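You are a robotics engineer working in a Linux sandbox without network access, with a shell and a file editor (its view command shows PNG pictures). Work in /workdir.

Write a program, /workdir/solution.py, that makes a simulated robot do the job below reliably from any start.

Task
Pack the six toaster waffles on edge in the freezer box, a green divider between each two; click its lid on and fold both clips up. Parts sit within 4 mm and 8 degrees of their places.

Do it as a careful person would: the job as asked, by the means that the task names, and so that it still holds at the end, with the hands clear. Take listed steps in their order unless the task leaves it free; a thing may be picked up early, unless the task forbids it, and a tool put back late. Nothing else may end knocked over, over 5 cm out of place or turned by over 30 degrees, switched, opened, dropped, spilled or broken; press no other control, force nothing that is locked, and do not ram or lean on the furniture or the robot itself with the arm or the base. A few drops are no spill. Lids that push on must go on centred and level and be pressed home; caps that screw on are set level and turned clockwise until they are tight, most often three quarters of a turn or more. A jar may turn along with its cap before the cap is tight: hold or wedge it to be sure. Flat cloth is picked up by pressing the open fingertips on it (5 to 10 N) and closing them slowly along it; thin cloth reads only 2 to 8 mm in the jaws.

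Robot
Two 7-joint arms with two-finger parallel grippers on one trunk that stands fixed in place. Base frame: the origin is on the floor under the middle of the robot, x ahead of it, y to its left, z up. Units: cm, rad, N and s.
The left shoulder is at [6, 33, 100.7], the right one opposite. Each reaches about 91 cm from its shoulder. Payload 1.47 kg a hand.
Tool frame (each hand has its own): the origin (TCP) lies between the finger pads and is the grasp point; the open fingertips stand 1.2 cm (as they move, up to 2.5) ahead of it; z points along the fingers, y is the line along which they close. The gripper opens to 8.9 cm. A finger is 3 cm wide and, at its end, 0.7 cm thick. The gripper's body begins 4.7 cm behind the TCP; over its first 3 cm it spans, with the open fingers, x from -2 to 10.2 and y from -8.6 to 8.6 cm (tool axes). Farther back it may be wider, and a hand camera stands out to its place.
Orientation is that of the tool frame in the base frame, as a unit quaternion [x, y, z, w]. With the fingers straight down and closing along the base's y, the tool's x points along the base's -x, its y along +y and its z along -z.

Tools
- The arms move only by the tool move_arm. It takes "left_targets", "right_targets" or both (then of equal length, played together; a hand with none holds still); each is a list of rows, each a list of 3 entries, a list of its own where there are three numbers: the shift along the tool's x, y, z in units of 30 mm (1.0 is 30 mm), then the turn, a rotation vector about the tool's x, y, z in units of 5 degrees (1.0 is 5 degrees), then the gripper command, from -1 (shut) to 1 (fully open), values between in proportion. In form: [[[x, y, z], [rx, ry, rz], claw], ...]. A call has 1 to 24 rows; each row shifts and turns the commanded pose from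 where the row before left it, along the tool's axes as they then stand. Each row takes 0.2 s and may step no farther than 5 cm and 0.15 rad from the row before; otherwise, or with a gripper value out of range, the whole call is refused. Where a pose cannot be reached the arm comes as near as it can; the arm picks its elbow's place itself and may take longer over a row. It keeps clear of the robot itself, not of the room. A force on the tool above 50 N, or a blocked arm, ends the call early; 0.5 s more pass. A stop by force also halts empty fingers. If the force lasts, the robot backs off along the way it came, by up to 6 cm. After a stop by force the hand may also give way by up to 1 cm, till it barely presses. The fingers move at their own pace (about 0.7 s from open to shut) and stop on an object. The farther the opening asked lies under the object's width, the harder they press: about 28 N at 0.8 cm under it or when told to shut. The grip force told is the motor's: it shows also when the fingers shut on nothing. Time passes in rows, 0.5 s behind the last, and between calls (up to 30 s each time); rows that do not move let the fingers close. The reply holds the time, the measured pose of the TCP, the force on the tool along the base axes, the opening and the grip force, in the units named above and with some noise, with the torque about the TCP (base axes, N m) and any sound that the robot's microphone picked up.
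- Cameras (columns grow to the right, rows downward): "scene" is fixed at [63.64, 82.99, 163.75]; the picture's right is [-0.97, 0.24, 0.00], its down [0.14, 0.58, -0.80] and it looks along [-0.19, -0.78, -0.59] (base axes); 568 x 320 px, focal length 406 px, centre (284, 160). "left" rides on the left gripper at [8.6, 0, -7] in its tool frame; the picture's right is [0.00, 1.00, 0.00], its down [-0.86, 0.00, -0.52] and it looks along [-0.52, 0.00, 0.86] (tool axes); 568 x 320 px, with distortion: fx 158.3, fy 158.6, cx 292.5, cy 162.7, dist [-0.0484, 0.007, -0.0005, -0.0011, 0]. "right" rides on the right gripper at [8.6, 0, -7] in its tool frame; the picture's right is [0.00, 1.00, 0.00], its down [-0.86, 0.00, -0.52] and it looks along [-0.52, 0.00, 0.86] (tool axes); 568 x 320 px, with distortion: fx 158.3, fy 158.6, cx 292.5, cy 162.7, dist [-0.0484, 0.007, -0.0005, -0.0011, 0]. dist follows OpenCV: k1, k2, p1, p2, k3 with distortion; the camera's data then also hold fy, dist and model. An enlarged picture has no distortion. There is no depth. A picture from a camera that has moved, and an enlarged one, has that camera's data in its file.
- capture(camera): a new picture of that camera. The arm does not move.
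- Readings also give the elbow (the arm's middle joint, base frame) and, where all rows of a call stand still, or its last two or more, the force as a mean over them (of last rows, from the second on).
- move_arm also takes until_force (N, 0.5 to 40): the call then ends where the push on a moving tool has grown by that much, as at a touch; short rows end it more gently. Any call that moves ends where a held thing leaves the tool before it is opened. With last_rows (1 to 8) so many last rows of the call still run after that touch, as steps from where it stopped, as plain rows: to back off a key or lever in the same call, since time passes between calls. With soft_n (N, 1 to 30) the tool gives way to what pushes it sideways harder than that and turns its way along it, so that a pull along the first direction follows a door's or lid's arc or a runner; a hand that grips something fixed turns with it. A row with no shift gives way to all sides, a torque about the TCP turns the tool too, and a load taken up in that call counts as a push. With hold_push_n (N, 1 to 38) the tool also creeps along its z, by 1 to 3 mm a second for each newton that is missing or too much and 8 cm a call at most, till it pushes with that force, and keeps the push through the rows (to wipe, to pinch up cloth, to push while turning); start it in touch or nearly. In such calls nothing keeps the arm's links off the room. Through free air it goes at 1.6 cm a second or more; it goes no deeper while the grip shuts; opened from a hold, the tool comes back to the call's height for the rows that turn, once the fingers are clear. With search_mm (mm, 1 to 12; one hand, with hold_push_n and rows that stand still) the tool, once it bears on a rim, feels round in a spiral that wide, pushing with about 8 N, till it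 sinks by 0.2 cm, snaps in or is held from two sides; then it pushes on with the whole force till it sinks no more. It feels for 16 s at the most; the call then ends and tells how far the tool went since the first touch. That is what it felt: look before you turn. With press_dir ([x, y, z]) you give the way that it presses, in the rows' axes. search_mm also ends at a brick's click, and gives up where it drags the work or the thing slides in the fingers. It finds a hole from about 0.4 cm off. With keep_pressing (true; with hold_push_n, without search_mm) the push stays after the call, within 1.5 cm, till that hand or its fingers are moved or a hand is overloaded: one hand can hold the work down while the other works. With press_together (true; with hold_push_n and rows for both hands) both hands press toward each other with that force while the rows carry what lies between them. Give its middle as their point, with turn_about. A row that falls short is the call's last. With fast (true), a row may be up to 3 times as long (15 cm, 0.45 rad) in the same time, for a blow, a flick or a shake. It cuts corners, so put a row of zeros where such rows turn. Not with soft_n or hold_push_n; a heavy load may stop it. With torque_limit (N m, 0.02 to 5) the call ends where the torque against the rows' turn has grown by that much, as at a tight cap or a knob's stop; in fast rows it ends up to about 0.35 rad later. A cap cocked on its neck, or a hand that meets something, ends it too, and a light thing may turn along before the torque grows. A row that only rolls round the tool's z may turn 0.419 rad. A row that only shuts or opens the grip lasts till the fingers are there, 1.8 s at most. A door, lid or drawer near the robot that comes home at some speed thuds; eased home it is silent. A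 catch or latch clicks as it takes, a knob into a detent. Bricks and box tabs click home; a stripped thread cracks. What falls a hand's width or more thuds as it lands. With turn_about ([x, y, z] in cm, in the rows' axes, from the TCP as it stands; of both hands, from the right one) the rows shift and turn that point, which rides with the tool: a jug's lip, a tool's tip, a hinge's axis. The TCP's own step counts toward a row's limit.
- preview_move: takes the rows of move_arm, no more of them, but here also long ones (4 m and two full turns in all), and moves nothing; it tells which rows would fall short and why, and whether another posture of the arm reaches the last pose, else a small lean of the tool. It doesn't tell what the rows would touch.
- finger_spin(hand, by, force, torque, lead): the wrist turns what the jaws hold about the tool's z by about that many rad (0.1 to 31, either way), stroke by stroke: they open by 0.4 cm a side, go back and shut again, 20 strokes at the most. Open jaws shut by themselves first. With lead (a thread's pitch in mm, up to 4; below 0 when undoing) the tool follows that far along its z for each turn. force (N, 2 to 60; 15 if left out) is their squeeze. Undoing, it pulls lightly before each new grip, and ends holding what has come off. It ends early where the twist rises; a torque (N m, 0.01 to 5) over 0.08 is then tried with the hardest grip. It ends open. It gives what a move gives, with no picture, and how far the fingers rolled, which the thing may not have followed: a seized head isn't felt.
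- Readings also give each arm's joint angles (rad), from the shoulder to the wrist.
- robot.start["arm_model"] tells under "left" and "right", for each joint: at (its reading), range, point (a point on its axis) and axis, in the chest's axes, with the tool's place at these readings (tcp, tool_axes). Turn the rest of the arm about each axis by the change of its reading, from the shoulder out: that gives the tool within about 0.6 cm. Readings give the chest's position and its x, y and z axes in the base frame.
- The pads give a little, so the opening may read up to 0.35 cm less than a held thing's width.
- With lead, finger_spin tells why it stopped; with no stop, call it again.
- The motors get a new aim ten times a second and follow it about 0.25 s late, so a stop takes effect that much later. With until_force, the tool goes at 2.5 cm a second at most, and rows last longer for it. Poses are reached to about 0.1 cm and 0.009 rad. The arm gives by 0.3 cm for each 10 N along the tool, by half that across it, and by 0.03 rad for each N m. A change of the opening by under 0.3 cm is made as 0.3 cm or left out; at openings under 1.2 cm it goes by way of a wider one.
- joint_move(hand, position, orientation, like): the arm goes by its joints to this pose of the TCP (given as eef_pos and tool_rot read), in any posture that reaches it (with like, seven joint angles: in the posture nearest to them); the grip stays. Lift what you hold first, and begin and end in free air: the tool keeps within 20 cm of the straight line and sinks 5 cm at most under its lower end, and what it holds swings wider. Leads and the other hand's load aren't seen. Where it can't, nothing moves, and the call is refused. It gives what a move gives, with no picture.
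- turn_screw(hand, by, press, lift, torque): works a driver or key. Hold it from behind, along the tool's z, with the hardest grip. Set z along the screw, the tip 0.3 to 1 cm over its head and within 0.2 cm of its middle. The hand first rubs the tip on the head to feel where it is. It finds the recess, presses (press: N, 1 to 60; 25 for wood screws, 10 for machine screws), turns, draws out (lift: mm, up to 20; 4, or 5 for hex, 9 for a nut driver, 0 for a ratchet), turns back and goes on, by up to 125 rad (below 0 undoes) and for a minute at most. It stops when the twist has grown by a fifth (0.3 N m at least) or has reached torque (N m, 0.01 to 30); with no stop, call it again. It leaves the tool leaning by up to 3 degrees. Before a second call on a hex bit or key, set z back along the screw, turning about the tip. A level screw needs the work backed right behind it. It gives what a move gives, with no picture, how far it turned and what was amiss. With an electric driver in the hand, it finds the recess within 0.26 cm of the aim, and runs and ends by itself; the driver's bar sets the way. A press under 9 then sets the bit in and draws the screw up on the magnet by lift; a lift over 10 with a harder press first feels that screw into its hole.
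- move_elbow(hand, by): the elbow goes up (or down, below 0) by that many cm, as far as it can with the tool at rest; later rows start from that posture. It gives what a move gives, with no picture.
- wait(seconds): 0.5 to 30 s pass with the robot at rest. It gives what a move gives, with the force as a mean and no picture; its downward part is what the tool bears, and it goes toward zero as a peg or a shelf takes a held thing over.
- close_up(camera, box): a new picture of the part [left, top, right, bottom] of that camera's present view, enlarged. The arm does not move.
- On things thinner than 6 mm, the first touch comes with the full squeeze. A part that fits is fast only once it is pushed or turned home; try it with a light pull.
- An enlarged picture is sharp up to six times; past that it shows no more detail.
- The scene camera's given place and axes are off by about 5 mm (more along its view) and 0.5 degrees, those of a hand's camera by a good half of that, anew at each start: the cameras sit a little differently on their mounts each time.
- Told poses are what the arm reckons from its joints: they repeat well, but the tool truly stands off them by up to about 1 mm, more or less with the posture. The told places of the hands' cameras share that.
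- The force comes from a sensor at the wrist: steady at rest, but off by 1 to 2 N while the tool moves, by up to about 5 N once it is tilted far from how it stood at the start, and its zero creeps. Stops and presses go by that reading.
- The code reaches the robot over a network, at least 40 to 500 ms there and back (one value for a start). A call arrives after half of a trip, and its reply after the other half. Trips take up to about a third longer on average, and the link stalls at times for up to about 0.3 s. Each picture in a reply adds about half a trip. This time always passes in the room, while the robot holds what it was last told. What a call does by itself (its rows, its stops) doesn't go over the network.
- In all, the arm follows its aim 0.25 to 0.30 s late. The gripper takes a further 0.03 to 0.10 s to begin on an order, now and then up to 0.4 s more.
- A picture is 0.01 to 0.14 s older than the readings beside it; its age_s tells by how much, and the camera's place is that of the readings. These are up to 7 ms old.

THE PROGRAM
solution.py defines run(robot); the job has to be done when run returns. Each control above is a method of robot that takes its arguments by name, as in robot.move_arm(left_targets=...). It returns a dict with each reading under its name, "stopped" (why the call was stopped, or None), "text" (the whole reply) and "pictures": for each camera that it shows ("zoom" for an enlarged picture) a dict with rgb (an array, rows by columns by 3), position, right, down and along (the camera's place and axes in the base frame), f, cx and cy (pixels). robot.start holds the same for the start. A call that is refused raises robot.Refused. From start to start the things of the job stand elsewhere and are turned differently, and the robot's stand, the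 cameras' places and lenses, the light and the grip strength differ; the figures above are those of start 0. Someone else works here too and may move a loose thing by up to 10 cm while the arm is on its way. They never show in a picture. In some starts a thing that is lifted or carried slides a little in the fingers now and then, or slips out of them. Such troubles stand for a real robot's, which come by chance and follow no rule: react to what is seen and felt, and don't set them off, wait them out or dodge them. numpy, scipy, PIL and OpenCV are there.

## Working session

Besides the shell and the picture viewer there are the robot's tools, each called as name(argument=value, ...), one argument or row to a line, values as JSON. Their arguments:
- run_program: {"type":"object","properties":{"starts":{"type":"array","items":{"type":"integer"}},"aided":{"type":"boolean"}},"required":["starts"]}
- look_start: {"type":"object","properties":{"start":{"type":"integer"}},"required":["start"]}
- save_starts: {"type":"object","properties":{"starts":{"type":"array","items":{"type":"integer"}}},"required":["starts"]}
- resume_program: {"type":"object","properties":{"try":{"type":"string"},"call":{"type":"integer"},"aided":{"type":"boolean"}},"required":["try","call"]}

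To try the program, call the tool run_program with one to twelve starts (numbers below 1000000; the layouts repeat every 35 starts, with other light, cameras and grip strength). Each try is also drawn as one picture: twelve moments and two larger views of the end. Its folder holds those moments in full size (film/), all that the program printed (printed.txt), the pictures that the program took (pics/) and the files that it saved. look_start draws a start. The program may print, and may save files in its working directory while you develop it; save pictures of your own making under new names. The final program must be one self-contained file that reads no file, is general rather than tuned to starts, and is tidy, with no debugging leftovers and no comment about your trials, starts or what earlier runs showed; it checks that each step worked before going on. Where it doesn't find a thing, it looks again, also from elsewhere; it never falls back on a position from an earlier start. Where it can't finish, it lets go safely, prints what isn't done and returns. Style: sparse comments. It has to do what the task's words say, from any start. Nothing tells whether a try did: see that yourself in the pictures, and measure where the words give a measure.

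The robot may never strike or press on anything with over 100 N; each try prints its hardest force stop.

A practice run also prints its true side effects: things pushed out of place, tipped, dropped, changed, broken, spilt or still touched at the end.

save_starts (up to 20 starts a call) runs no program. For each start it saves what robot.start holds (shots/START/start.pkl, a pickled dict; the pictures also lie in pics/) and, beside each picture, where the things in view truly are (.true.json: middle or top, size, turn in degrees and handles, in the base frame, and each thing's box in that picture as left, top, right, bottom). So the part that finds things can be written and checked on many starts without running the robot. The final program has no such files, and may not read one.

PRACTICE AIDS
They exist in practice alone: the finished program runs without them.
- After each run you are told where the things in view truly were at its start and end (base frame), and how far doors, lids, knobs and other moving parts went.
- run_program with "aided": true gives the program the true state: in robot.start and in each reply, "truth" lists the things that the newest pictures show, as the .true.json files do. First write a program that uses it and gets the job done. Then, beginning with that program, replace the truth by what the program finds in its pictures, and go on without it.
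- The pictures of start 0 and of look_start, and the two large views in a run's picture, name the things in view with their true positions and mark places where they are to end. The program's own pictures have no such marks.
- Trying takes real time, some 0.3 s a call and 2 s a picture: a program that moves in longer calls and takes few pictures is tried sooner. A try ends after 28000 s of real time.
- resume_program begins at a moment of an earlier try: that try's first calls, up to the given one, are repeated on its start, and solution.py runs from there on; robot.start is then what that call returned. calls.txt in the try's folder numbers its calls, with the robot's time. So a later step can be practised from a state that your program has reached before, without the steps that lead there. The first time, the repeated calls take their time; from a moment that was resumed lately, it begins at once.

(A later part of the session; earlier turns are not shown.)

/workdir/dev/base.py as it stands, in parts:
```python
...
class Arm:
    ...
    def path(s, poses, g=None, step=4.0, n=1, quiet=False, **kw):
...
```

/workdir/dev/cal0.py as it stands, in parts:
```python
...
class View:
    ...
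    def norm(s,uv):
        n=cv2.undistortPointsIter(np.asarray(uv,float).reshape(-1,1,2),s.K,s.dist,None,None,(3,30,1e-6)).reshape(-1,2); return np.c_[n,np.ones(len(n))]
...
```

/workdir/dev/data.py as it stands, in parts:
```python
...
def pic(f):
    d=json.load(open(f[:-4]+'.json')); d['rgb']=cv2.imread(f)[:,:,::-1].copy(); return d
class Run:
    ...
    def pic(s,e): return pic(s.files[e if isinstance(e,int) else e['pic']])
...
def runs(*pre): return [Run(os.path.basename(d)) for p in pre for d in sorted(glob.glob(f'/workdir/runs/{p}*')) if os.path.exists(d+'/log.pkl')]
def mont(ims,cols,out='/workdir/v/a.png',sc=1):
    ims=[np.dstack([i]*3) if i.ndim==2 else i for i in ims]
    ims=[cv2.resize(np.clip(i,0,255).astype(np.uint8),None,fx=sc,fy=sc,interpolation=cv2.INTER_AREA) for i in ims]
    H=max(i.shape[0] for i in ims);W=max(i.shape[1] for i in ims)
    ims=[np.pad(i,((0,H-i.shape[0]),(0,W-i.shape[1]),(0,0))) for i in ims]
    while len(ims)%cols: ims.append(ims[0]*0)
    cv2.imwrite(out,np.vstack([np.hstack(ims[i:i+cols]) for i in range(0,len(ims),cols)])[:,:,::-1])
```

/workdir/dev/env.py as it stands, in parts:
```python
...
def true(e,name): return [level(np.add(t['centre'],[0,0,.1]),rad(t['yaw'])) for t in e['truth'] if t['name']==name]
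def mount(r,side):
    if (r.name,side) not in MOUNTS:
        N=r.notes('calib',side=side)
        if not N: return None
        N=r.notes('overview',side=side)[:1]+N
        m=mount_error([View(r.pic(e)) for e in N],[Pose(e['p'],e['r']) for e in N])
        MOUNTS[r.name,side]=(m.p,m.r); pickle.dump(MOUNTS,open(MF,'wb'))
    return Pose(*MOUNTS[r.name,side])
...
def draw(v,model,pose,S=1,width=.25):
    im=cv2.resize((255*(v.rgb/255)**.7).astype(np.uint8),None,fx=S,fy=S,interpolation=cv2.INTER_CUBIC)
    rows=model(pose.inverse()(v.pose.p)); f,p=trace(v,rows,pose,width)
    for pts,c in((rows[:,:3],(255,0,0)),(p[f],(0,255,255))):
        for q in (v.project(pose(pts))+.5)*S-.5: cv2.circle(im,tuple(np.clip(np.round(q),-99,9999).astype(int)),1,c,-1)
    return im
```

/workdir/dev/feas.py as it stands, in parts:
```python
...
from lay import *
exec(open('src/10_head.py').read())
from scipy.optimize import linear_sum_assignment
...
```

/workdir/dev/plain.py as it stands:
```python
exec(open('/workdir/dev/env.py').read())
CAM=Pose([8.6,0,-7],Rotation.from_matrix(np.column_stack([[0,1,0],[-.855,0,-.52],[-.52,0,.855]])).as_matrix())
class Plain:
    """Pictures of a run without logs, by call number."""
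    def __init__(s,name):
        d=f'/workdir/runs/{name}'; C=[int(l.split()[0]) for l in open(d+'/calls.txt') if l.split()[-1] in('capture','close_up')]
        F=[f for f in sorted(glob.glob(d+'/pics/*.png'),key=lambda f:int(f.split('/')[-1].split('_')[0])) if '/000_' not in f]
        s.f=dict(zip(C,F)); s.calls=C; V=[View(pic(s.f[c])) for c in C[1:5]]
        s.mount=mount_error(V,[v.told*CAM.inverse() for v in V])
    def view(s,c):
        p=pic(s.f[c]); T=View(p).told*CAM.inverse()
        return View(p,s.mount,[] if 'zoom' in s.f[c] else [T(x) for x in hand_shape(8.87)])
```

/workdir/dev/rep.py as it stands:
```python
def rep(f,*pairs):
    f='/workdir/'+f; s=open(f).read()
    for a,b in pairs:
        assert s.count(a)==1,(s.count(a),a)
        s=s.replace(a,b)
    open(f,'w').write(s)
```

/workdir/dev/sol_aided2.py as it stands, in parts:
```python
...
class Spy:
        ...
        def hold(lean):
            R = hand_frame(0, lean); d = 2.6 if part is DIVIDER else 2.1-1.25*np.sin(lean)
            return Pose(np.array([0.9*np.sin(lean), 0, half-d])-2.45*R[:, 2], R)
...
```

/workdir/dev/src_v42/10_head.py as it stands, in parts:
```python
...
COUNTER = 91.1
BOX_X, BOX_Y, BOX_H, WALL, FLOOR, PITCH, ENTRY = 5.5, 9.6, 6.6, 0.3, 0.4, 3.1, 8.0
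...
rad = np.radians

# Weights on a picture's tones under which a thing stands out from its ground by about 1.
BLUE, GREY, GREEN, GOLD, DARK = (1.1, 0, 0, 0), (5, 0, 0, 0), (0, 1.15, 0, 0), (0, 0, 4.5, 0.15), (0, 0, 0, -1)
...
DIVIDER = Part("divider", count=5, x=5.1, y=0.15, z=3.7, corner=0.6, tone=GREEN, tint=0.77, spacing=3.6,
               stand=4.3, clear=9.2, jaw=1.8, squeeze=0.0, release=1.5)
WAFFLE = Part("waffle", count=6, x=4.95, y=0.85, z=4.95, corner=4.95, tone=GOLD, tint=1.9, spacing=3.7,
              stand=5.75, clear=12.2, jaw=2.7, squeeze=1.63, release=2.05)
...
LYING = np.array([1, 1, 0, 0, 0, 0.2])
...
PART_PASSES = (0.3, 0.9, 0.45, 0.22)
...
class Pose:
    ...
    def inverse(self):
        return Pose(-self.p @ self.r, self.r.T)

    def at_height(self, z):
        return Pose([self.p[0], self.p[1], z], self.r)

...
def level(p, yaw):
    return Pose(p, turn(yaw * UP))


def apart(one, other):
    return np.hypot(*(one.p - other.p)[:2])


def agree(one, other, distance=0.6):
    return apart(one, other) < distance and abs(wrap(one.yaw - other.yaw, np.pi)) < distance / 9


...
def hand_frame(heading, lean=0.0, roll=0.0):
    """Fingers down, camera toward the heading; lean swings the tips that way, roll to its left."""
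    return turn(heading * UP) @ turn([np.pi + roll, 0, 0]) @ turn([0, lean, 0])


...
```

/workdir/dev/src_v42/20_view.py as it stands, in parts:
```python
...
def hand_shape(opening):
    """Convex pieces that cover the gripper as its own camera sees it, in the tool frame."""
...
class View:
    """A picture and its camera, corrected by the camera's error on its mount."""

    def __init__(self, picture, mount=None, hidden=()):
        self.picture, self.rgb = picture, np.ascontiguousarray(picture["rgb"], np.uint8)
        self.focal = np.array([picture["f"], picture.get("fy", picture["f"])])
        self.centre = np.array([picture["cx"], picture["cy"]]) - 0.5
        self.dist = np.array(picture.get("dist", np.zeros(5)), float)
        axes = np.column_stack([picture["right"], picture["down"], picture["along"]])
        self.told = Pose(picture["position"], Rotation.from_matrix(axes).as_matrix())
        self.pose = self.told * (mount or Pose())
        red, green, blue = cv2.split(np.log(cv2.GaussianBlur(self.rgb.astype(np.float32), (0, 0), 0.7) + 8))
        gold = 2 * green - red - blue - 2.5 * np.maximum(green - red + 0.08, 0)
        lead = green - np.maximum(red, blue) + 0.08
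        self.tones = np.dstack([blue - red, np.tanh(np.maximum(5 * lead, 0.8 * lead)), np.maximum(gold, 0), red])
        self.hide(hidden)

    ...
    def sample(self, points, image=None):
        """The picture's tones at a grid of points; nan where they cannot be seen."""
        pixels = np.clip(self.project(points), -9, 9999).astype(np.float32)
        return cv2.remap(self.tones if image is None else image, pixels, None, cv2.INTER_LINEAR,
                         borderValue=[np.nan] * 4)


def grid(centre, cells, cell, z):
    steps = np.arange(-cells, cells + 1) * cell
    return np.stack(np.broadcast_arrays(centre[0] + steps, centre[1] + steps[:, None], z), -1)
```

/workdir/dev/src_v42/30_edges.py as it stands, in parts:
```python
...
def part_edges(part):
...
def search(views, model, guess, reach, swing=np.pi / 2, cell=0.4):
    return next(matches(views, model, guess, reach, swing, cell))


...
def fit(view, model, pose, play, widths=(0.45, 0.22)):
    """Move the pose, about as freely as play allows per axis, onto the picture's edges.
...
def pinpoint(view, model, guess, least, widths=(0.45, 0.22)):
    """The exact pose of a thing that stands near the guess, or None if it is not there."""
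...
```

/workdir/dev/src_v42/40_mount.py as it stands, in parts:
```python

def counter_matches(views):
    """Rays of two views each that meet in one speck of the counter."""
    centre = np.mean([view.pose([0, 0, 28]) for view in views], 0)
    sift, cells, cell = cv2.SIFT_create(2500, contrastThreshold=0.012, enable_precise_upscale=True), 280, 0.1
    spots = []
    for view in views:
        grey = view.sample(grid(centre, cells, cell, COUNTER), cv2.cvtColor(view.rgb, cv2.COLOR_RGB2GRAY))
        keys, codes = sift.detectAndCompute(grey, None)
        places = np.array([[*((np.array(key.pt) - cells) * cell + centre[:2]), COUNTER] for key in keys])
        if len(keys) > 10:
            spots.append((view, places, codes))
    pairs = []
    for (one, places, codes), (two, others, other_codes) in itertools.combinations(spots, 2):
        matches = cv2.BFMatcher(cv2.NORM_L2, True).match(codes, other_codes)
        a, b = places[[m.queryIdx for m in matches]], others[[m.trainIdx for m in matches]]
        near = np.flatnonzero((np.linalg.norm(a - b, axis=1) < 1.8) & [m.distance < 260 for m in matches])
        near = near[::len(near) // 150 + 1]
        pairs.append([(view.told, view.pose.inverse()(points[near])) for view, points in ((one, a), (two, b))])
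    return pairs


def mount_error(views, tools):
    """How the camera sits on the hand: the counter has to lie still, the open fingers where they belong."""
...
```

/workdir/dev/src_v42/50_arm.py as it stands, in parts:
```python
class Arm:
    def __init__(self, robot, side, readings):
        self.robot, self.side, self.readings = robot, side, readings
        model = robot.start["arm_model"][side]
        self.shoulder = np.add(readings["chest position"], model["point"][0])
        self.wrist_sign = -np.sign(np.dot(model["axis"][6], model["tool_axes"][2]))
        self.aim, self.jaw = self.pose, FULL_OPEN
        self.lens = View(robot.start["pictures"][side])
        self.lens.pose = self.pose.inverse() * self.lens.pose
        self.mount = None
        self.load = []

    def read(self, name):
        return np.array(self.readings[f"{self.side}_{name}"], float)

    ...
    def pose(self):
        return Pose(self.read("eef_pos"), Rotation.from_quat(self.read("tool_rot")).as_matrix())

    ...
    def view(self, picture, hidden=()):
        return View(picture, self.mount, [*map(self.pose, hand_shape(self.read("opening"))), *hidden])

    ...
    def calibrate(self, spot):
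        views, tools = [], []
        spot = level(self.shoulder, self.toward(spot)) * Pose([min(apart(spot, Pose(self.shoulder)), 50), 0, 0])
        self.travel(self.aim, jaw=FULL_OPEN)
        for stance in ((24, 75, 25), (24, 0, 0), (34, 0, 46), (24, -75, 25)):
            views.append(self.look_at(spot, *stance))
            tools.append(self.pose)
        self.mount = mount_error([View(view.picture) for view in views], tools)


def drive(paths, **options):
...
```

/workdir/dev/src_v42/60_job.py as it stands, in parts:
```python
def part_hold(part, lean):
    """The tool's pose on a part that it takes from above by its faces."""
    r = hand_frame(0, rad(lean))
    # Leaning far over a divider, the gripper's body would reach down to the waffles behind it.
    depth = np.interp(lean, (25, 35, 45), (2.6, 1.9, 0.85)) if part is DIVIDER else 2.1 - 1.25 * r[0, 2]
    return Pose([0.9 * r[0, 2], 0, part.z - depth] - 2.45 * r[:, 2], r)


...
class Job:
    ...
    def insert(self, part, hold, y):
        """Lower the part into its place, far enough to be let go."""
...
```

```bash
cd /workdir && cat dev/t_x4.py; echo ------; cat dev/t_survey.py; echo ------; cat dev/t_seat3.py; echo -----; cat dev/hooks.py; nproc
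```

```text
# variants of the in-hand divider fit
exec(open('/workdir/dev/env.py').read())
import re
exec(open('/workdir/src/60_job.py').read().split('def lid_hold')[0])
P=lambda s:(lambda w:level([float(x) for x in w[:3]],rad(float(w[3][1:]))))(s.split())
X,Y,XY=np.array([1,0,0,0,0,0]),np.array([0,1,0,0,0,0]),np.array([1,1,0,0,0,0])
M=part_edges(DIVIDER)
V={'none':lambda v,h:h,
 'now':lambda v,h:fit(v,M,h,XY,(.8,.45,.22))[0],
 'y,xy':lambda v,h:fit(v,M,fit(v,M,h,Y)[0],XY,(.8,.45,.22))[0],
 'y,xy45':lambda v,h:fit(v,M,fit(v,M,h,Y)[0],XY)[0],
 'y,xy3':lambda v,h:fit(v,M,fit(v,M,h,Y)[0],XY,(.3,.22))[0],
 '3 8 45':lambda v,h:fit(v,M,h,XY,(.3,.8,.45,.22))[0],
 '3 3 22':lambda v,h:fit(v,M,h,XY,(.3,.3,.22))[0],
 '45 22':lambda v,h:fit(v,M,h,XY)[0],
}
out={k:[] for k in V}; ids=[]
for r in runs(*sys.argv[1:]):
    if r.name[9:] in ('1082','2015'): continue
    L=open(r.dir+'/log.txt').read().split('\n'); first=None
    for i,l in enumerate(L):
        if l.startswith('# pick ( divider') and '->' in l:
            w=re.findall(r'<(.*?)>',l.replace('->',''))[-1].split(); first=Pose([float(x) for x in w[:3]],hand_frame(0,rad(float(w[4][1:]))))
        if first and l.startswith('# fit (V part_edges') and '(0.80' in l:
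            hold,first=first,None
            box=P(re.findall(r'<(.*?)>',[m for m in L[:i] if 'fit (V box' in m][-1].replace('->',''))[-1])
            k=[int(m.split()[-1]) for m in L[:i] if 'close_up' in m][-1]
            e=[e for e in r.log if e.get('note') and e['pic']==k][0]
            if e['opening']>1: continue
            v=view(r,e); held=Pose(e['p'],e['r'])*hold.inverse()
            tb=true(e,'freezer box')[0]; d=max(true(e,'divider'),key=lambda p:p.p[2]); ids.append(f'{r.name[9:]}:{k}')
            for n,f in V.items(): out[n].append((((f(v,held).p-d.p)-(box.p-tb.p))@box.r)[:2])
for n,o in out.items():
    o=np.array(o); print(n.ljust(8),'mean',o.mean(0),'sd',o.std(0).round(3).tolist(),'max',abs(o).max(0),[f'{i} {x:.2f}' for i,x in zip(ids,o[:,0]) if abs(x)>.26])
------
exec(open('/workdir/dev/env.py').read())
import re
from multiprocessing import Pool
def one(r):
    txt=open(r.dir+'/log.txt').read(); out=r.name[9:].ljust(5)
    L=[e for e in r.log if 'stack' in e]
    def tr(name): return max((true(e,name) for e in L),key=len)
    for key,name in (('dividers','divider'),('waffles','toaster waffle'),('box','freezer box'),('lid','freezer box lid')):
        m=re.search(r'([\d.]+)\)\n# locate \( %s .* -> <(\S+) (\S+) '%key,txt); T=np.mean([t.p for t in tr(name)],0)
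        out+=f' {key[0]} {np.hypot(float(m[2])-T[0],float(m[3])-T[1]):.1f}/{m[1]}'
    S=[e for e in L if 'take_stock' in e['stack']]
    for part,name,E in ((DIVIDER,'divider',S[:3]),(WAFFLE,'toaster waffle',S[3:])):
        T=tr(name); V=[view(r,e) for e in E]; B=tr('freezer box')[0].at_height(COUNTER)
        for v in V: v.hide([B(BOX_BULK)])
        c=level(np.mean([t.p for t in T],0),T[0].yaw).at_height(COUNTER+part.stand)
        M=list(itertools.islice(matches(V,part_edges(part),c,21,.6,.2),10))
        good=[s for p,s in M if min(apart(p,t) for t in T)<1.5]; bad=[s for p,s in M if min(apart(p,t) for t in T)>=1.5]
        out+=f' | {len(good)} min {min(good):.2f} false {max(bad):.2f}'
    return out
if __name__=='__main__':
    for s in Pool(2).map(one,runs('019')): print(s)
------
# profile features of the is_seated pictures: own slot (true state) and the empty neighbours
exec(open('/workdir/dev/env.py').read())
import re,collections
P=lambda s:(lambda w:level([float(x) for x in w[:3]],rad(float(w[3][1:]))))(s.split())
out=collections.defaultdict(list)
for r in runs(*sys.argv[1:]):
    L=open(r.dir+'/log.txt').read().split('\n')
    for i,l in enumerate(L):
        if not l.startswith('# is_seated') or 'RAISED' in l: continue
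        part=WAFFLE if 'waffle' in l else DIVIDER
        try: slot=P(re.findall(r'<(.*?)>',[m for m in L[:i] if m.startswith('# look_closely')][-1])[0])
        except IndexError: continue
        k=[int(m.split()[-1]) for m in L[:i] if 'close_up' in m][-1]
        e=[e for e in r.log if e.get('note') and e['pic']==k][0]; v=view(r,e)
        there=any(np.linalg.norm(t.p-slot.p)<.7 for t in true(e,'toaster waffle' if part is WAFFLE else 'divider'))
        c=v.sample(slot(grid((1,0),7,.08,part.z)))@part.tone
        p=np.nan_to_num(c).mean(1)
        out[part.name,there].append([(c>part.tint).mean(),p.max(),p.max()-p.min(),np.isnan(c).mean()])
for k,o in sorted(out.items()):
    o=np.sort(np.array(o),0); print(k,len(o),'\n min',*o[:4],'\n max',*o[-6:])
-----

_run = run
def run(robot):
    import traceback
    spy = Spy(robot); G = globals()
    def show(x):
        if isinstance(x, Pose): return '<%.2f %.2f %.2f y%.1f t%.1f>' % (*x.p, np.degrees(x.yaw), np.degrees(np.arccos(np.clip(abs(x.r[2, 2]), 0, 1))))
        if isinstance(x, Part): return x.name
        if isinstance(x, Arm): return x.side
        if isinstance(x, Pusher): return f'{x.arm.side} in{x.inward} {x.leans} r{x.roll}'
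        if isinstance(x, View): return 'V'
        if isinstance(x, (float, np.floating)): return '%.2f' % x
        if isinstance(x, (list, tuple)): return '(' + ' '.join(map(show, x)) + ')'
        if isinstance(x, (np.ndarray, Job)): return ''
        if callable(x): return x.__qualname__.split('.')[0]
        return str(x)
    def hook(owner, name):
        f = G[name] if owner is None else getattr(owner, name)
        def g(*a, **k):
            try: out = f(*a, **k)
            except Exception as e: spy.note(name, show(a), 'RAISED', repr(e)[:150]); raise
            if name == 'look':
                s = a[0]; m = s.mount or Pose(); st = [x.name for x in traceback.extract_stack() if x.name not in ('g', '<listcomp>', '<lambda>')]
                spy.log.append(dict(note=st[-1], stack=st[-5:], pic=spy.npic-1, truth=spy.truth, side=s.side, p=s.pose.p, r=s.pose.r, opening=float(s.read('opening')), mount=(m.p, m.r)))
            else: spy.note(name, show(a), '->', show(out))
            return out
        G.__setitem__(name, g) if owner is None else setattr(owner, name, g)
    for n in ('search', 'fit', 'mount_error', 'clip_plan'): hook(None, n)
    hook(Arm, 'look')
    for n in list(vars(Job)):
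        if callable(getattr(Job, n)) and not n.startswith('_') and n not in ('slot', 'use', 'lid_is_home'): hook(Job, n)
    try: G.get('experiment', _run)(spy)
    finally: spy.close()
2
```

```bash
cd /workdir && cat dev/rep.py && python - <<'E'
import sys; sys.path.insert(0,'dev')
from rep import rep
rep('src/20_view.py',
 ('''    """A picture and its camera, corrected by the camera's error on its mount."""

    def __init__(self, picture, mount=None, hidden=()):''',
  '''    """A picture and its camera, corrected by the camera's error on its mount and by its green cast."""

    def __init__(self, picture, mount=None, hidden=(), cast=0.0):'''),
 ('''        gold = 2 * green''','''        green -= cast
        gold = 2 * green'''))
rep('src/40_mount.py',
 ('''def counter_matches(views):''','''def green_cast(views):
    """How much greener than it is the camera shows the counter."""
    points = grid(np.mean([view.pose([0, 0, 28]) for view in views], 0), 40, 0.5, COUNTER)
    ratios = [view.sample(points, np.float32((view.rgb[..., 1] + 8.0) / (view.rgb[..., 0] + 8.0))) for view in views]
    return float(np.clip(np.log(np.nanmedian(ratios) / COUNTER_GREEN), -0.12, 0.12))


def counter_matches(views):'''))
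rep('src/10_head.py',('''# Weights on a picture's''','''# The counter's green over its red.
COUNTER_GREEN = 0.835
# Weights on a picture's'''))
rep('src/50_arm.py',
 ('''        self.mount = None
''','''        self.mount, self.cast = None, 0.0
'''),
 ('''self.read("opening"))), *hidden])''','''self.read("opening"))), *hidden], self.cast)'''),
 ('''        self.mount = mount_error([View(view.picture) for view in views], tools)
''','''        self.mount = mount_error([View(view.picture) for view in views], tools)
        self.cast = green_cast(views)
'''))
E
diff -r src dev/src_v42; cat dev/data.py | head -50; ls runs | cut -c1-3 | uniq -c | tr '\n' ' '; df -h /workdir | tail -1
```

```text
def rep(f,*pairs):
    f='/workdir/'+f; s=open(f).read()
    for a,b in pairs:
        assert s.count(a)==1,(s.count(a),a)
        s=s.replace(a,b)
    open(f,'w').write(s)
diff -r src/10_head.py dev/src_v42/10_head.py
24,25d23
< # The counter's green over its red.
< COUNTER_GREEN = 0.835
diff -r src/20_view.py dev/src_v42/20_view.py
26c26
<     """A picture and its camera, corrected by the camera's error on its mount and by its green cast."""
---
>     """A picture and its camera, corrected by the camera's error on its mount."""
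28c28
<     def __init__(self, picture, mount=None, hidden=(), cast=0.0):
---
>     def __init__(self, picture, mount=None, hidden=()):
37d36
<         green -= cast
diff -r src/40_mount.py dev/src_v42/40_mount.py
3,9d2
< def green_cast(views):
<     """How much greener than it is the camera shows the counter."""
<     points = grid(np.mean([view.pose([0, 0, 28]) for view in views], 0), 40, 0.5, COUNTER)
<     ratios = [view.sample(points, np.float32((view.rgb[..., 1] + 8.0) / (view.rgb[..., 0] + 8.0))) for view in views]
<     return float(np.clip(np.log(np.nanmedian(ratios) / COUNTER_GREEN), -0.12, 0.12))
< 
< 
diff -r src/50_arm.py dev/src_v42/50_arm.py
12c12
<         self.mount, self.cast = None, 0.0
---
>         self.mount = None
114c114
<         return View(picture, self.mount, [*map(self.pose, hand_shape(self.read("opening"))), *hidden], self.cast)
---
>         return View(picture, self.mount, [*map(self.pose, hand_shape(self.read("opening"))), *hidden])
151d150
<         self.cast = green_cast(views)
import pickle,glob,json,cv2,numpy as np,os
np.set_printoptions(precision=2,suppress=True,linewidth=200)
def pic(f):
    d=json.load(open(f[:-4]+'.json')); d['rgb']=cv2.imread(f)[:,:,::-1].copy(); return d
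class Run:
    def __init__(s,name):
        s.name=name; s.dir=f'/workdir/runs/{name}'; s.log=pickle.load(open(s.dir+'/log.pkl','rb'))
        s.files=[f for f in sorted(glob.glob(s.dir+'/pics/*.png'),key=lambda f:(int(f.split('/')[-1].split('_')[0]),f)) if not f.split('/')[-1].startswith('000_')]
    def notes(s,*tags,side=None): return [e for e in s.log if e.get('note') in tags and side in (None,e.get('side'))]
    def pic(s,e): return pic(s.files[e if isinstance(e,int) else e['pic']])
    def first(s,cam): return pic(f'{s.dir}/pics/000_{cam}.png')
def runs(*pre): return [Run(os.path.basename(d)) for p in pre for d in sorted(glob.glob(f'/workdir/runs/{p}*')) if os.path.exists(d+'/log.pkl')]
def mont(ims,cols,out='/workdir/v/a.png',sc=1):
    ims=[np.dstack([i]*3) if i.ndim==2 else i for i in ims]
    ims=[cv2.resize(np.clip(i,0,255).astype(np.uint8),None,fx=sc,fy=sc,interpolation=cv2.INTER_AREA) for i in ims]
    H=max(i.shape[0] for i in ims);W=max(i.shape[1] for i in ims)
    ims=[np.pad(i,((0,H-i.shape[0]),(0,W-i.shape[1]),(0,0))) for i in ims]
    while len(ims)%cols: ims.append(ims[0]*0)
    cv2.imwrite(out,np.vstack([np.hstack(ims[i:i+cols]) for i in range(0,len(ims),cols)])[:,:,::-1])
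      1 003       1 004       1 005       1 006       1 007       1 008       1 009       3 010       1 011       1 012       1 013       1 014       4 015      10 016       1 017       5 018      12 019       8 020      12 021      12 022       4 023       5 024       5 025      12 026      12 027       4 028      12 029      12 030       1 031       8 032       8 033      12 034 /dev/vda        252G  5.1G   77G   7% /
```

```bash
cd /workdir && grep -n -m3 -A14 '^# next_transfer' runs/029_start2124/log.txt | cut -c1-190 | head -40; python - <<'E'
exec(open('/workdir/dev/env.py').read())
import collections
r=Run('029_start2124')
print(collections.Counter(tuple(e['stack']) for e in r.log if 'stack' in e))
E
```

```text
44:# next_transfer ( divider (<52.36 -8.99 95.40 y-55.3 t0.0> <55.33 -6.95 95.40 y-55.3 t0.0> <58.29 -4.90 95.40 y-55.3 t0.0> <61.25 -2.85 95.40 y-55.3 t0.0>) (-6.20 -3.10 0.00 3.10 6.20)) -
45-25 t41.8 move_ r n13 p[49.04, -10.49, 103.25] F[-0.3, -0.9, 0.4] o1.8/0.1 q[0.7, 0.0, -0.0, 1.9, -0.4, 1.3, 1.8]  
46-26 close_up {'camera': 'right', 'box': [236, 124, 348, 249]} pic 11
47-# look_closely ( divider <49.40 -11.04 95.40 y-55.3 t0.0>) -> V
48-# search ((V) part_edges <49.40 -11.04 95.40 y-55.3 t0.0> 1.60 0.14 0.15) -> (<49.25 -10.89 95.40 y-53.3 t0.0> 0.80)
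49-# fit (V part_edges <49.25 -10.89 95.40 y-53.3 t0.0>  (0.30 0.90 0.45 0.22)) -> (<49.30 -10.94 95.40 y-54.7 t0.0> 0.77)
50-# sight_part ( divider <49.40 -11.04 95.40 y-55.3 t0.0>) -> <49.30 -10.94 95.40 y-54.7 t0.0>
51-27 t44.4 move_ r n2 p[48.94, -10.42, 98.74] F[-0.3, -0.6, 0.4] o1.8/0.1 q[0.7, 0.0, -0.0, 2.0, -0.5, 1.2, 1.8]  
52-28 t45.6 move_ r n1 p[48.94, -10.41, 98.73] F[0.0, -0.6, 0.4] o0.29/23.0 q[0.7, 0.0, -0.0, 2.0, -0.5, 1.2, 1.8]  
53-# take_up ( <49.30 -10.94 95.40 y-54.7 t0.0> ) -> <-0.64 0.01 3.33 y-0.1 t25.2>
54-29 t47.0 move_ r n4 p[48.97, -10.35, 102.2] F[-0.2, -0.9, 0.0] o0.29/22.7 q[0.7, 0.0, -0.0, 1.9, -0.5, 1.3, 1.8]  
55-# grasp ( divider <49.30 -10.94 95.40 y-54.7 t0.0> <-0.66 0.00 3.32 y0.0 t25.0>) -> <-0.64 0.00 3.33 y0.0 t25.0>
56-# pick ( divider <49.40 -11.04 95.40 y-55.3 t0.0> <-0.66 0.00 3.32 y0.0 t25.0>) -> <-0.64 0.00 3.33 y0.0 t25.0>
57-30 t49.4 move_ r n8 p[70.44, -12.61, 107.19] F[-0.2, -0.6, -0.6] o0.29/22.7 q[0.5, 0.7, -0.2, 0.8, -0.3, 1.5, 1.3]  
58-31 close_up {'camera': 'right', 'box': [256, 94, 429, 252]} pic 12
--
78:# next_transfer ( divider (<55.33 -6.95 95.40 y-55.3 t0.0> <58.29 -4.90 95.40 y-55.3 t0.0> <61.25 -2.85 95.40 y-55.3 t0.0>) (-6.20 -3.10 0.00 3.10)) -> (right <-0.40 0.00 3.47 y0.0 t15.0>
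79-40 t65.2 move_ r n9 p[52.05, -8.75, 103.45] F[0.0, -0.5, 0.2] o1.8/0.0 q[0.7, 0.1, -0.1, 1.7, -0.3, 1.3, 1.6]  
80-41 close_up {'camera': 'right', 'box': [231, 117, 351, 238]} pic 14
81-# look_closely ( divider <52.36 -8.99 95.40 y-55.3 t0.0>) -> V
82-# search ((V) part_edges <52.36 -8.99 95.40 y-55.3 t0.0> 1.60 0.14 0.15) -> (<52.21 -8.84 95.40 y-53.3 t0.0> 0.98)
83-# fit (V part_edges <52.21 -8.84 95.40 y-53.3 t0.0>  (0.30 0.90 0.45 0.22)) -> (<52.16 -8.82 95.40 y-54.7 t0.0> 0.88)
84-# sight_part ( divider <52.36 -8.99 95.40 y-55.3 t0.0>) -> <52.16 -8.82 95.40 y-54.7 t0.0>
85-42 t67.9 move_ r n2 p[51.93, -8.48, 98.88] F[-0.2, -0.6, 0.3] o1.8/0.0 q[0.7, 0.1, -0.1, 1.8, -0.3, 1.2, 1.7]  
86-43 t69.1 move_ r n1 p[51.93, -8.47, 98.88] F[-0.3, -0.8, 0.2] o0.29/23.1 q[0.7, 0.1, -0.1, 1.8, -0.3, 1.2, 1.7]  
87-# take_up ( <52.16 -8.82 95.40 y-54.7 t0.0> ) -> <-0.41 0.02 3.48 y-0.2 t15.1>
88-44 t70.5 move_ r n4 p[51.91, -8.48, 102.5] F[0.0, -0.4, -0.2] o0.29/23.1 q[0.7, 0.1, -0.1, 1.7, -0.3, 1.3, 1.6]  
89-# grasp ( divider <52.16 -8.82 95.40 y-54.7 t0.0> <-0.40 0.00 3.47 y0.0 t15.0>) -> <-0.41 0.00 3.48 y0.0 t15.0>
90-# pick ( divider <52.36 -8.99 95.40 y-55.3 t0.0> <-0.40 0.00 3.47 y0.0 t15.0>) -> <-0.41 0.00 3.48 y0.0 t15.0>
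91-45 t72.6 move_ r n7 p[68.2, -14.92, 107.47] F[-0.2, -0.3, -0.8] o0.29/22.4 q[0.5, 0.6, -0.2, 0.9, -0.2, 1.5, 1.2]  
92-46 close_up {'camera': 'right', 'box': [223, 79, 415, 234]} pic 15
--
136:# next_transfer ( divider (<58.29 -4.90 95.40 y-55.3 t0.0> <61.25 -2.85 95.40 y-55.3 t0.0>) (-6.20 -3.10 0.00)) -> (right <-0.40 0.00 3.47 y0.0 t15.0> <55.33 -6.95 95.40 y-55.3 t0.0> 0.0
137-67 t107.0 move_ r n8 p[55.04, -6.63, 103.44] F[-0.2, -0.2, 0.1] o1.8/0.1 q[0.7, 0.3, -0.1, 1.5, -0.2, 1.3, 1.6]  
138-68 close_up {'camera': 'right', 'box': [231, 117, 352, 237]} pic 19
139-# look_closely ( divider <55.33 -6.95 95.40 y-55.3 t0.0>) -> V
140-# search ((V) part_edges <55.33 -6.95 95.40 y-55.3 t0.0> 1.60 0.14 0.15) -> (<55.18 -6.80 95.40 y-53.3 t0.0> 0.98)
141-# fit (V part_edges <55.18 -6.80 95.40 y-53.3 t0.0>  (0.30 0.90 0.45 0.22)) -> (<55.12 -6.75 95.40 y-54.7 t0.0> 0.87)
142-# sight_part ( divider <55.33 -6.95 95.40 y-55.3 t0.0>) -> <55.12 -6.75 95.40 y-54.7 t0.0>
143-69 t109.7 move_ r n2 p[54.9, -6.41, 98.83] F[0.0, -0.4, 0.1] o1.8/0.0 q[0.7, 0.3, -0.1, 1.7, -0.2, 1.2, 1.6]  
Counter({('pack', 'transfer', 'insert', 'carry', 'approach_box'): 13, ('pack', 'transfer', 'pick', 'sight_part', 'look_closely'): 11, ('run', 'pack', 'transfer', 'is_seated', 'look_closely'): 11, ('pack', 'find_stand', 'locate', 'survey', 'look_at'): 6, ('run', 'get_bearings', 'use', 'calibrate', 'look_at'): 4, ('get_bearings', 'locate_box', 'locate', 'survey', 'look_at'): 3, ('run', 'run', 'close_lid', 'pick_lid', 'sight_lid'): 2, ('<module>', 'run', 'run', 'close_lid', 'set_lid_on'): 2, ('run', 'shut_clips', 'squeeze', '<genexpr>', 'sees_clip_open'): 2, ('<module>', 'run', 'run', 'get_bearings', 'look_at'): 1, ('<module>', 'run', 'run', 'close_lid', 'approach_box'): 1, ('run', 'run', 'shut_clips', 'locate_closed_box',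 'sight_lid'): 1, ('<module>', 'run', 'run', 'shut_clips', 'look_at'): 1})
```

```bash
cd /workdir && cat > dev/t_wb.py <<'E'
# colour-dependent steps of logged runs, without and with the white balance; ADD = extra green put on the pictures
exec(open('/workdir/dev/env.py').read())
import re,collections
from multiprocessing import Pool
cv2.setNumThreads(1)
ADD=float(os.environ.get('ADD',0)); BIAS=[float(x) for x in os.environ.get('BIAS','0').split(',')]
P=lambda s:(lambda w:level([float(x) for x in w[:3]],rad(float(w[3][1:]))))(s.split())
poses=lambda l:re.findall(r'<(.*?)>',l.replace('->',''))
def one(r):
    out=collections.defaultdict(list)
    if r.name[9:] in ('1082','2015'): return out
    E={e['pic']:e for e in r.log if 'stack' in e}
    def mk(e,cast):
        T=Pose(e['p'],e['r']); return View(r.pic(e),Pose(*e['mount']),[T(s) for s in hand_shape(e['opening'])],cast)
    casts={}
    for s in('left','right'):
        C=[mk(e,0) for e in E.values() if 'calibrate' in e['stack'] and e['side']==s]
        if C: casts[s]=green_cast(C)
    L=open(r.dir+'/log.txt').read().split('\n'); hold=None; k=None
    for i,l in enumerate(L):
        if 'close_up' in l and not l.startswith('#'): k=int(l.split()[-1])
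        if l.startswith('# pick (') and '->' in l:
            w=poses(l)[-1].split(); hold=Pose([float(x) for x in w[:3]],hand_frame(0,rad(float(w[4][1:])))); hp=WAFFLE if 'waffle' in l else DIVIDER
        what=('hand' if hold and l.startswith('# fit (V part_edges') and E[k]['note']=='approach_box' else
              'sight' if l.startswith('# sight_part') and 'None' not in l else 'seat' if l.startswith('# is_seated') and 'RAISED' not in l else None)
        if not what: continue
        e=E[k]; part=hp if what=='hand' else WAFFLE if 'waffle' in l else DIVIDER
        T=true(e,'toaster waffle' if part is WAFFLE else 'divider'); id=f'{r.name[9:]}:{k}'
        for n,c in [('raw',-ADD)]+[(f'wb{b}',casts[e['side']]+b) for b in BIAS]:
            v=mk(e,c)
            if what=='hand':
                held=Pose(e['p'],e['r'])*hold.inverse(); box=P(poses([m for m in L[:i] if 'fit (V box' in m][-1])[-1])
                tb=true(e,'freezer box')[0]; d=max(T,key=lambda p:p.p[2])
                if d.p[2]<100: continue
                seen,share=fit(v,part_edges(part),held,np.array([part is DIVIDER,1,0,0,0,0]),PART_PASSES)
                out[what,part.name,n].append((id,*(((seen.p-d.p)-(box.p-tb.p))@box.r)[:2],share))
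            elif what=='sight':
                g=P(poses(l)[0]); p,s=search([v],part_edges(part),g,1.6,.14,.15)
                if not agree(p,g,1): continue
                p=fit(v,part_edges(part),p,LYING,PART_PASSES)[0]; d=min(T,key=lambda t:apart(t,p))
                out[what,part.name,n].append((id,*((p.p-d.p)@p.r)[:2],s))
            else:
                c=[m for m in L[:i] if m.startswith('# look_closely')]
                if not c: continue
                slot=P(poses(c[-1])[0]); there=any(np.linalg.norm(t.p-slot.p)<.7 for t in T)
                f=lambda s:np.nan_to_num(v.sample(s(grid((1,0),7,.08,part.z)))@part.tone).mean(1).max()
                out['seat%d'%there,part.name,n].append((id,0,0,f(slot)))
                for dy in(-PITCH,PITCH):
                    s=slot*Pose([0,dy,0])
                    if not any(apart(t,s)<1 for t in T) and apart(s,true(e,'freezer box')[0])<8.2: out['seatN',part.name,n].append((id,0,0,f(s)))
        if what=='hand': hold=None
    return out
if __name__=='__main__':
    R=collections.defaultdict(list)
    with Pool(2) as p:
        for o in p.map(one,runs(*sys.argv[1:]),1):
            for k,v in o.items(): R[k]+=v
    for k,o in sorted(R.items()):
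        A=np.array([x[1:] for x in o]); s=np.sort(A[:,2])
        print(*k,len(o),*([] if 'seat' in k[0] else ['mean',A[:,:2].mean(0),'sd',A[:,:2].std(0).round(3).tolist(),'max',abs(A[:,:2]).max(0)]),'score',s[:3],'%.2f'%np.median(s),s[-3:],[f'{x[0]} {x[1]:.2f}' for x in o if abs(x[1])>.33][:6])
E
time python dev/t_wb.py 022 026 029
```

```text
hand divider raw 120 mean [-0.03 -0.  ] sd [0.071, 0.058] max [0.38 0.15] score [0.52 0.58 0.6 ] 0.83 [0.89 0.95 0.95] ['2124:15 -0.38']
hand divider wb0.0 120 mean [-0.03 -0.  ] sd [0.071, 0.058] max [0.38 0.15] score [0.54 0.58 0.6 ] 0.83 [0.89 0.89 0.89] ['2124:15 -0.38']
hand waffle raw 144 mean [-0.07  0.02] sd [0.121, 0.082] max [0.4  0.21] score [0.22 0.28 0.28] 0.71 [1. 1. 1.] ['2103:46 -0.40', '2129:45 -0.33']
hand waffle wb0.0 144 mean [-0.07  0.02] sd [0.121, 0.082] max [0.4  0.19] score [0.22 0.22 0.28] 0.72 [1. 1. 1.] ['2103:46 -0.40', '2129:45 -0.33']
seat0 divider raw 3 score [-0.02  0.02  0.58] 0.02 [-0.02  0.02  0.58] []
seat0 divider wb0.0 3 score [0.08 0.09 0.11] 0.09 [0.08 0.09 0.11] []
seat0 waffle raw 6 score [1.14 1.14 1.15] 1.15 [1.15 1.16 1.19] []
seat0 waffle wb0.0 6 score [1.15 1.16 1.17] 1.17 [1.17 1.17 1.23] []
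seat1 divider raw 173 score [0.95 0.96 0.98] 1.09 [1.13 1.13 1.14] []
seat1 divider wb0.0 173 score [1.02 1.02 1.02] 1.10 [1.13 1.13 1.13] []
seat1 waffle raw 198 score [2.64 2.64 2.65] 3.02 [3.43 3.46 3.49] []
seat1 waffle wb0.0 198 score [2.56 2.57 2.61] 3.12 [3.59 3.59 3.77] []
seatN divider raw 140 score [-0.04 -0.04 -0.03] 0.06 [0.53 0.54 1.13] []
seatN divider wb0.0 140 score [-0. -0. -0.] 0.06 [0.22 0.23 1.1 ] []
seatN waffle raw 173 score [0.36 1.06 1.4 ] 2.64 [3.5  3.58 3.62] []
seatN waffle wb0.0 173 score [0.37 0.98 1.32] 2.72 [3.42 3.45 3.5 ] []
sight divider raw 179 mean [-0.04 -0.  ] sd [0.101, 0.115] max [0.29 0.33] score [0.79 0.83 0.85] 0.95 [0.99 1.   1.  ] []
sight divider wb0.0 179 mean [-0.04 -0.  ] sd [0.102, 0.114] max [0.29 0.32] score [0.79 0.83 0.86] 0.95 [1. 1. 1.] []
sight waffle raw 212 mean [-0.02 -0.01] sd [0.114, 0.101] max [0.3  0.22] score [0.71 0.71 0.75] 0.90 [0.99 0.99 0.99] []
sight waffle wb0.0 212 mean [-0.02 -0.  ] sd [0.115, 0.1] max [0.31 0.22] score [0.71 0.71 0.75] 0.90 [0.99 0.99 0.99] []
real	0m59.776s
user	1m6.177s
sys	0m2.826s
```

```bash
cd /workdir
cat > dev/t_wb2.py <<'E'
exec(open('/workdir/dev/plain.py').read())
exec(open('/workdir/src/60_job.py').read().split('def lid_hold')[0])
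for name in sys.argv[1:]:
    r=Plain(name); cast=green_cast([r.view(c) for c in r.calls[1:5]]); print(name,'cast %.3f'%cast)
    for c in r.calls:
        if 'zoom' not in r.f[c]: continue
        v=r.view(c); T=v.told*CAM.inverse(); lean=round(np.degrees(np.arccos(-T.r[2,2]))/5)*5
        if lean not in(15,25,35,45): continue
        held=T*part_hold(DIVIDER,lean).inverse()
        if abs(held.p[2]-COUNTER-12.9)>.35: continue
        o=[]
        for k in(0,cast):
            w=View(v.picture,r.mount,(),k); s,share=fit(w,part_edges(DIVIDER),held,np.array([1,1,0,0,0,0]),PART_PASSES)
            o.append((*(held.inverse()*s).p[:2],share))
        if max(o[0][2],o[1][2])>.4: print('  ',c,lean,*np.array(o))
E
python dev/t_wb2.py 034_start3047 034_start3054 034_start3050 030_start3036
```

```text
034_start3047 cast 0.093
   32 15 [0.64 0.02 0.82] [-0.11  0.01  0.7 ]
   39 15 [-0.12  0.    0.87] [-0.13  0.02  0.77]
   46 15 [-0.13  0.01  0.93] [-0.14  0.01  0.79]
   53 15 [-0.17  0.01  0.79] [-0.17  0.01  0.75]
   60 15 [-0.19  0.    0.79] [-0.2   0.01  0.75]
   67 15 [-0.21 -0.    0.68] [-0.22 -0.01  0.75]
   74 15 [-0.21 -0.    0.79] [-0.22  0.01  0.89]
   96 15 [0.51 0.   0.76] [-0.16 -0.01  0.77]
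   103 15 [-0.23 -0.    0.77] [-0.24  0.01  0.77]
   110 15 [-0.28  0.01  0.68] [-0.29  0.    0.79]
   117 15 [-0.3   0.    0.89] [-0.31  0.01  0.75]
   124 15 [-0.3   0.01  0.86] [-0.31 -0.01  0.64]
   131 15 [-0.33  0.02  0.79] [-0.34  0.    0.75]
   138 15 [-0.34 -0.01  0.75] [-0.35  0.    0.75]
   160 15 [0.6  0.01 0.65] [-0.1  0.   0.8]
   167 15 [-0.19  0.03  0.83] [-0.2   0.01  0.77]
   174 15 [-0.19  0.01  0.82] [-0.2   0.    0.75]
   181 15 [-0.21 -0.    0.79] [-0.22  0.02  0.68]
   188 15 [-0.22  0.    0.79] [-0.22  0.02  0.68]
   195 15 [-0.26  0.01  0.82] [-0.26  0.01  0.71]
   202 15 [-0.26  0.01  0.82] [-0.26  0.01  0.79]
   224 15 [0.57 0.   0.74] [-0.16 -0.    0.73]
   239 15 [-0.05  0.01  0.7 ] [-0.06  0.01  0.67]
   254 15 [-0.06  0.    0.73] [-0.07 -0.01  0.73]
   269 15 [-0.04 -0.    0.87] [-0.04  0.01  0.7 ]
   284 15 [0.53 0.   0.79] [-0.09 -0.    0.73]
   291 15 [-0.17  0.    0.83] [-0.18  0.01  0.77]
   298 15 [-0.2   0.01  0.82] [-0.23  0.01  0.86]
   305 15 [-0.22  0.01  0.89] [-0.23  0.01  0.71]
   312 15 [-0.23 -0.    0.75] [-0.23  0.    0.79]
   319 15 [-0.24  0.01  0.82] [-0.26  0.01  0.79]
   326 15 [-0.24  0.01  0.75] [-0.26  0.    0.79]
   348 15 [-0.18  0.01  0.93] [-0.18  0.02  0.77]
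034_start3054 cast 0.069
   38 15 [ 0.1  -0.02  0.62] [ 0.09 -0.    0.75]
   53 15 [ 0.21 -0.01  0.72] [ 0.21 -0.02  0.66]
   68 15 [ 0.2  -0.01  0.72] [ 0.19 -0.01  0.72]
   83 15 [ 0.2  -0.02  0.84] [ 0.2  -0.01  0.81]
   98 15 [ 0.67 -0.01  0.76] [ 0.22 -0.01  0.72]
   103 15 [ 0.21 -0.01  0.81] [ 0.2  -0.02  0.72]
   110 15 [ 0.18 -0.    0.75] [ 0.18 -0.01  0.75]
   117 15 [ 0.16 -0.02  0.8 ] [ 0.16 -0.02  0.63]
   124 15 [ 0.17 -0.    0.7 ] [ 0.16 -0.02  0.63]
   131 15 [ 0.17 -0.02  0.8 ] [ 0.16 -0.01  0.8 ]
   138 15 [ 0.15 -0.02  0.9 ] [ 0.14 -0.01  0.73]
   160 15 [ 0.21 -0.01  0.75] [ 0.2  -0.02  0.69]
   165 15 [ 0.22 -0.01  0.75] [ 0.21 -0.    0.66]
   172 15 [ 0.22 -0.01  0.78] [ 0.22 -0.01  0.75]
   179 15 [ 0.19 -0.    0.83] [ 0.19 -0.    0.77]
   186 15 [ 0.21 -0.01  0.73] [0.2 0.  0.7]
   193 15 [ 0.16 -0.01  0.87] [ 0.16 -0.    0.83]
   200 15 [ 0.18 -0.01  0.87] [ 0.17 -0.    0.77]
   222 15 [ 0.17 -0.01  0.75] [ 0.17 -0.01  0.81]
   227 15 [ 0.17 -0.02  0.75] [ 0.17 -0.    0.62]
   234 15 [ 0.17 -0.    0.66] [ 0.17 -0.    0.78]
   241 15 [ 0.2  -0.01  0.78] [ 0.19 -0.01  0.75]
   248 15 [ 0.18 -0.01  0.8 ] [ 0.18 -0.02  0.77]
   255 15 [ 0.17 -0.01  0.97] [ 0.16 -0.01  0.77]
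   262 15 [ 0.17 -0.02  0.73] [ 0.17 -0.01  0.6 ]
   284 15 [ 0.73 -0.02  0.79] [ 0.28 -0.01  0.66]
   289 15 [ 0.6  -0.01  0.74] [ 0.27 -0.01  0.78]
   296 15 [ 0.27 -0.01  0.78] [ 0.26 -0.01  0.69]
   302 15 [ 0.3  -0.    0.78] [ 0.29 -0.01  0.72]
   309 15 [ 0.28 -0.02  0.66] [ 0.27 -0.01  0.69]
   316 15 [ 0.24 -0.01  0.8 ] [ 0.24 -0.    0.67]
   323 15 [ 0.25 -0.    0.73] [ 0.24 -0.01  0.73]
   345 15 [ 0.2  -0.    0.88] [ 0.19 -0.    0.72]
034_start3050 cast -0.056
   32 15 [ 0.06 -0.01  0.71] [0.07 0.01 0.74]
   47 15 [ 0.06 -0.01  0.71] [ 0.08 -0.    0.79]
   62 15 [0.11 0.01 0.81] [0.13 0.01 0.85]
   77 15 [ 0.08 -0.    0.68] [ 0.09 -0.    0.79]
   82 15 [ 0.1  -0.    0.71] [ 0.1  -0.01  0.79]
   87 15 [ 0.11 -0.01  0.71] [0.12 0.02 0.82]
   94 15 [0.1  0.   0.76] [0.1  0.01 0.82]
   99 15 [0.07 0.   0.81] [ 0.08 -0.    0.88]
   104 15 [ 0.08 -0.01  0.79] [ 0.09 -0.02  0.82]
   111 15 [0.09 0.02 0.65] [ 0.1  -0.    0.59]
   138 15 [ 0.05 -0.01  0.79] [0.06 0.01 0.82]
   153 15 [0.1  0.01 0.71] [0.11 0.01 0.71]
030_start3036 cast 0.091
   32 15 [-0.05  0.02  0.84] [-0.06  0.02  0.72]
   47 15 [-0.    0.02  0.69] [-0.01  0.03  0.66]
   62 15 [-0.04  0.03  0.78] [-0.05  0.03  0.66]
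   77 15 [-0.02  0.04  0.78] [-0.03  0.03  0.72]
   92 15 [-0.06  0.03  0.72] [-0.06  0.04  0.66]
```

```bash
cd /workdir
sed -n '62,140p' runs/034_start3050/calls.txt | awk '{printf "%s:%s:%s  ", $1,$2,substr($NF,1,2)} END{print ""}'
cat > dev/t_wb3.py <<'E'
exec(open('/workdir/dev/plain.py').read())
exec(open('/workdir/src/60_job.py').read().split('def lid_hold')[0])
r=Plain(sys.argv[1]); cast=green_cast([r.view(c) for c in r.calls[1:5]]); box=None; ims=[]
for c in r.calls:
    if 'zoom' not in r.f[c]: continue
    v=r.view(c); T=v.told*CAM.inverse(); lean=round(np.degrees(np.arccos(-T.r[2,2]))/5)*5
    if lean not in(15,25,35,45): continue
    held=T*part_hold(DIVIDER,lean).inverse()
    if abs(held.p[2]-COUNTER-12.9)>.35: continue
    w=View(v.picture,r.mount,(),cast); s,share=fit(w,part_edges(DIVIDER),held,np.array([1,1,0,0,0,0]),PART_PASSES)
    if share<.4: continue
    g,sc=search([w],box_edges,level(held.p,held.yaw).at_height(COUNTER),8,.2,.2); box=pinpoint(w,box_edges,g,.3)
    s6,sh6=fit(w,part_edges(DIVIDER),s,np.array([1,1,1,0,0,.05]),PART_PASSES)
    print(c,'box',box.p[:2],'%.1f'%np.degrees(box.yaw),'div in box',box.inverse()(s.p),'yaw %.1f'%np.degrees(s.yaw-box.yaw),'free',(held.inverse()*s6).p,'%.1f'%np.degrees(s6.yaw-box.yaw))
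    if str(c) in sys.argv[2:]:
        im=draw(w,box_edges,box); cv2.putText(im,str(c),(4,22),0,.8,(255,0,0),2); ims.append(im)
if ims: mont(ims,2)
E
rm -f v/a.png; python dev/t_wb3.py 034_start3050 62 77 111 138
```

```text
62:96.8:cl  63:97.9:mo  64:100.7:mo  65:104.1:mo  66:106.8:mo  67:107.8:mo  68:109.0:mo  69:110.0:mo  70:110.1:cl  71:112.5:mo  72:112.6:cl  73:115.2:mo  74:116.2:mo  75:117.8:mo  76:120.6:mo  77:120.6:cl  78:121.5:mo  79:124.3:mo  80:127.9:mo  81:129.7:mo  82:129.8:cl  83:130.7:mo  84:133.5:mo  85:137.0:mo  86:138.0:mo  87:138.0:cl  88:139.0:mo  89:140.7:mo  90:141.5:mo  91:144.9:mo  92:146.0:mo  93:147.0:mo  94:147.1:cl  95:148.1:mo  96:150.9:mo  97:153.6:mo  98:154.6:mo  99:154.6:cl  100:155.7:mo  101:158.5:mo  102:161.7:mo  103:162.7:mo  104:162.8:cl  105:163.7:mo  106:165.6:mo  107:166.3:mo  108:169.8:mo  109:170.8:mo  110:171.8:mo  111:171.9:cl  112:172.8:mo  113:174.6:mo  114:175.4:mo  115:178.8:mo  116:179.8:mo  117:182.8:mo  118:186.4:mo  119:188.5:mo  120:190.6:mo  121:192.8:mo  122:194.9:mo  123:197.2:mo  124:199.0:mo  125:200.2:mo  126:202.7:mo  127:202.8:ca  128:204.6:mo  129:204.7:ca  130:206.7:mo  131:206.8:ca  132:209.8:mo  133:209.9:cl  134:212.4:mo  135:213.4:mo  136:214.8:mo  137:217.0:mo  138:217.0:cl  139:218.1:mo  140:220.9:mo  
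32 box [ 65.46 -18.13] -42.6 div in box [ 0.12  6.11 13.14] yaw -0.4 free [ 0.05 -0.   -0.4 ] -0.3
47 box [ 65.39 -18.17] -42.0 div in box [ 0.09  3.09 13.01] yaw -0.5 free [ 0.03 -0.04 -0.92] 0.1
62 box [ 65.49 -18.17] -42.4 div in box [ 0.02 -0.06 12.99] yaw -0.1 free [ 0.1  -0.01 -0.41] 0.1
77 box [ 65.51 -18.15] -42.3 div in box [ 0.05 -3.09 13.16] yaw -0.0 free [ 0.07  0.07 -0.48] -0.9
82 box [ 65.49 -18.24] -42.1 div in box [ 0.06 -3.13 12.99] yaw -0.1 free [0.15 0.01 0.78] 0.5
87 box [ 65.57 -18.14] -42.1 div in box [ 0.07 -3.21 13.02] yaw 0.5 free [ 0.11  0.03 -0.13] 0.5
94 box [ 65.56 -18.14] -42.2 div in box [ 0.05 -3.19 12.99] yaw 0.3 free [ 0.1  -0.01 -0.08] 0.4
99 box [ 65.13 -18.08] -43.6 div in box [ 0.34 -2.91 12.86] yaw 1.5 free [ 0.02  0.01 -0.99] 1.4
104 box [ 65.17 -18.19] -43.0 div in box [-0.03 -3.18 13.11] yaw -0.4 free [ 0.04 -0.02 -0.9 ] -0.1
111 box [ 65.2  -18.19] -43.2 div in box [ 0.06 -3.17 13.07] yaw 0.0 free [ 0.1  -0.01 -0.08] -0.1
138 box [ 65.18 -18.18] -43.0 div in box [ 0.05 -3.21 12.94] yaw 0.2 free [ 0.05 -0.04 -0.15] 0.7
153 box [ 65.18 -18.17] -42.7 div in box [ 0.07 -6.31 12.98] yaw -0.3 free [ 0.08 -0.02 -0.44] 0.2
```

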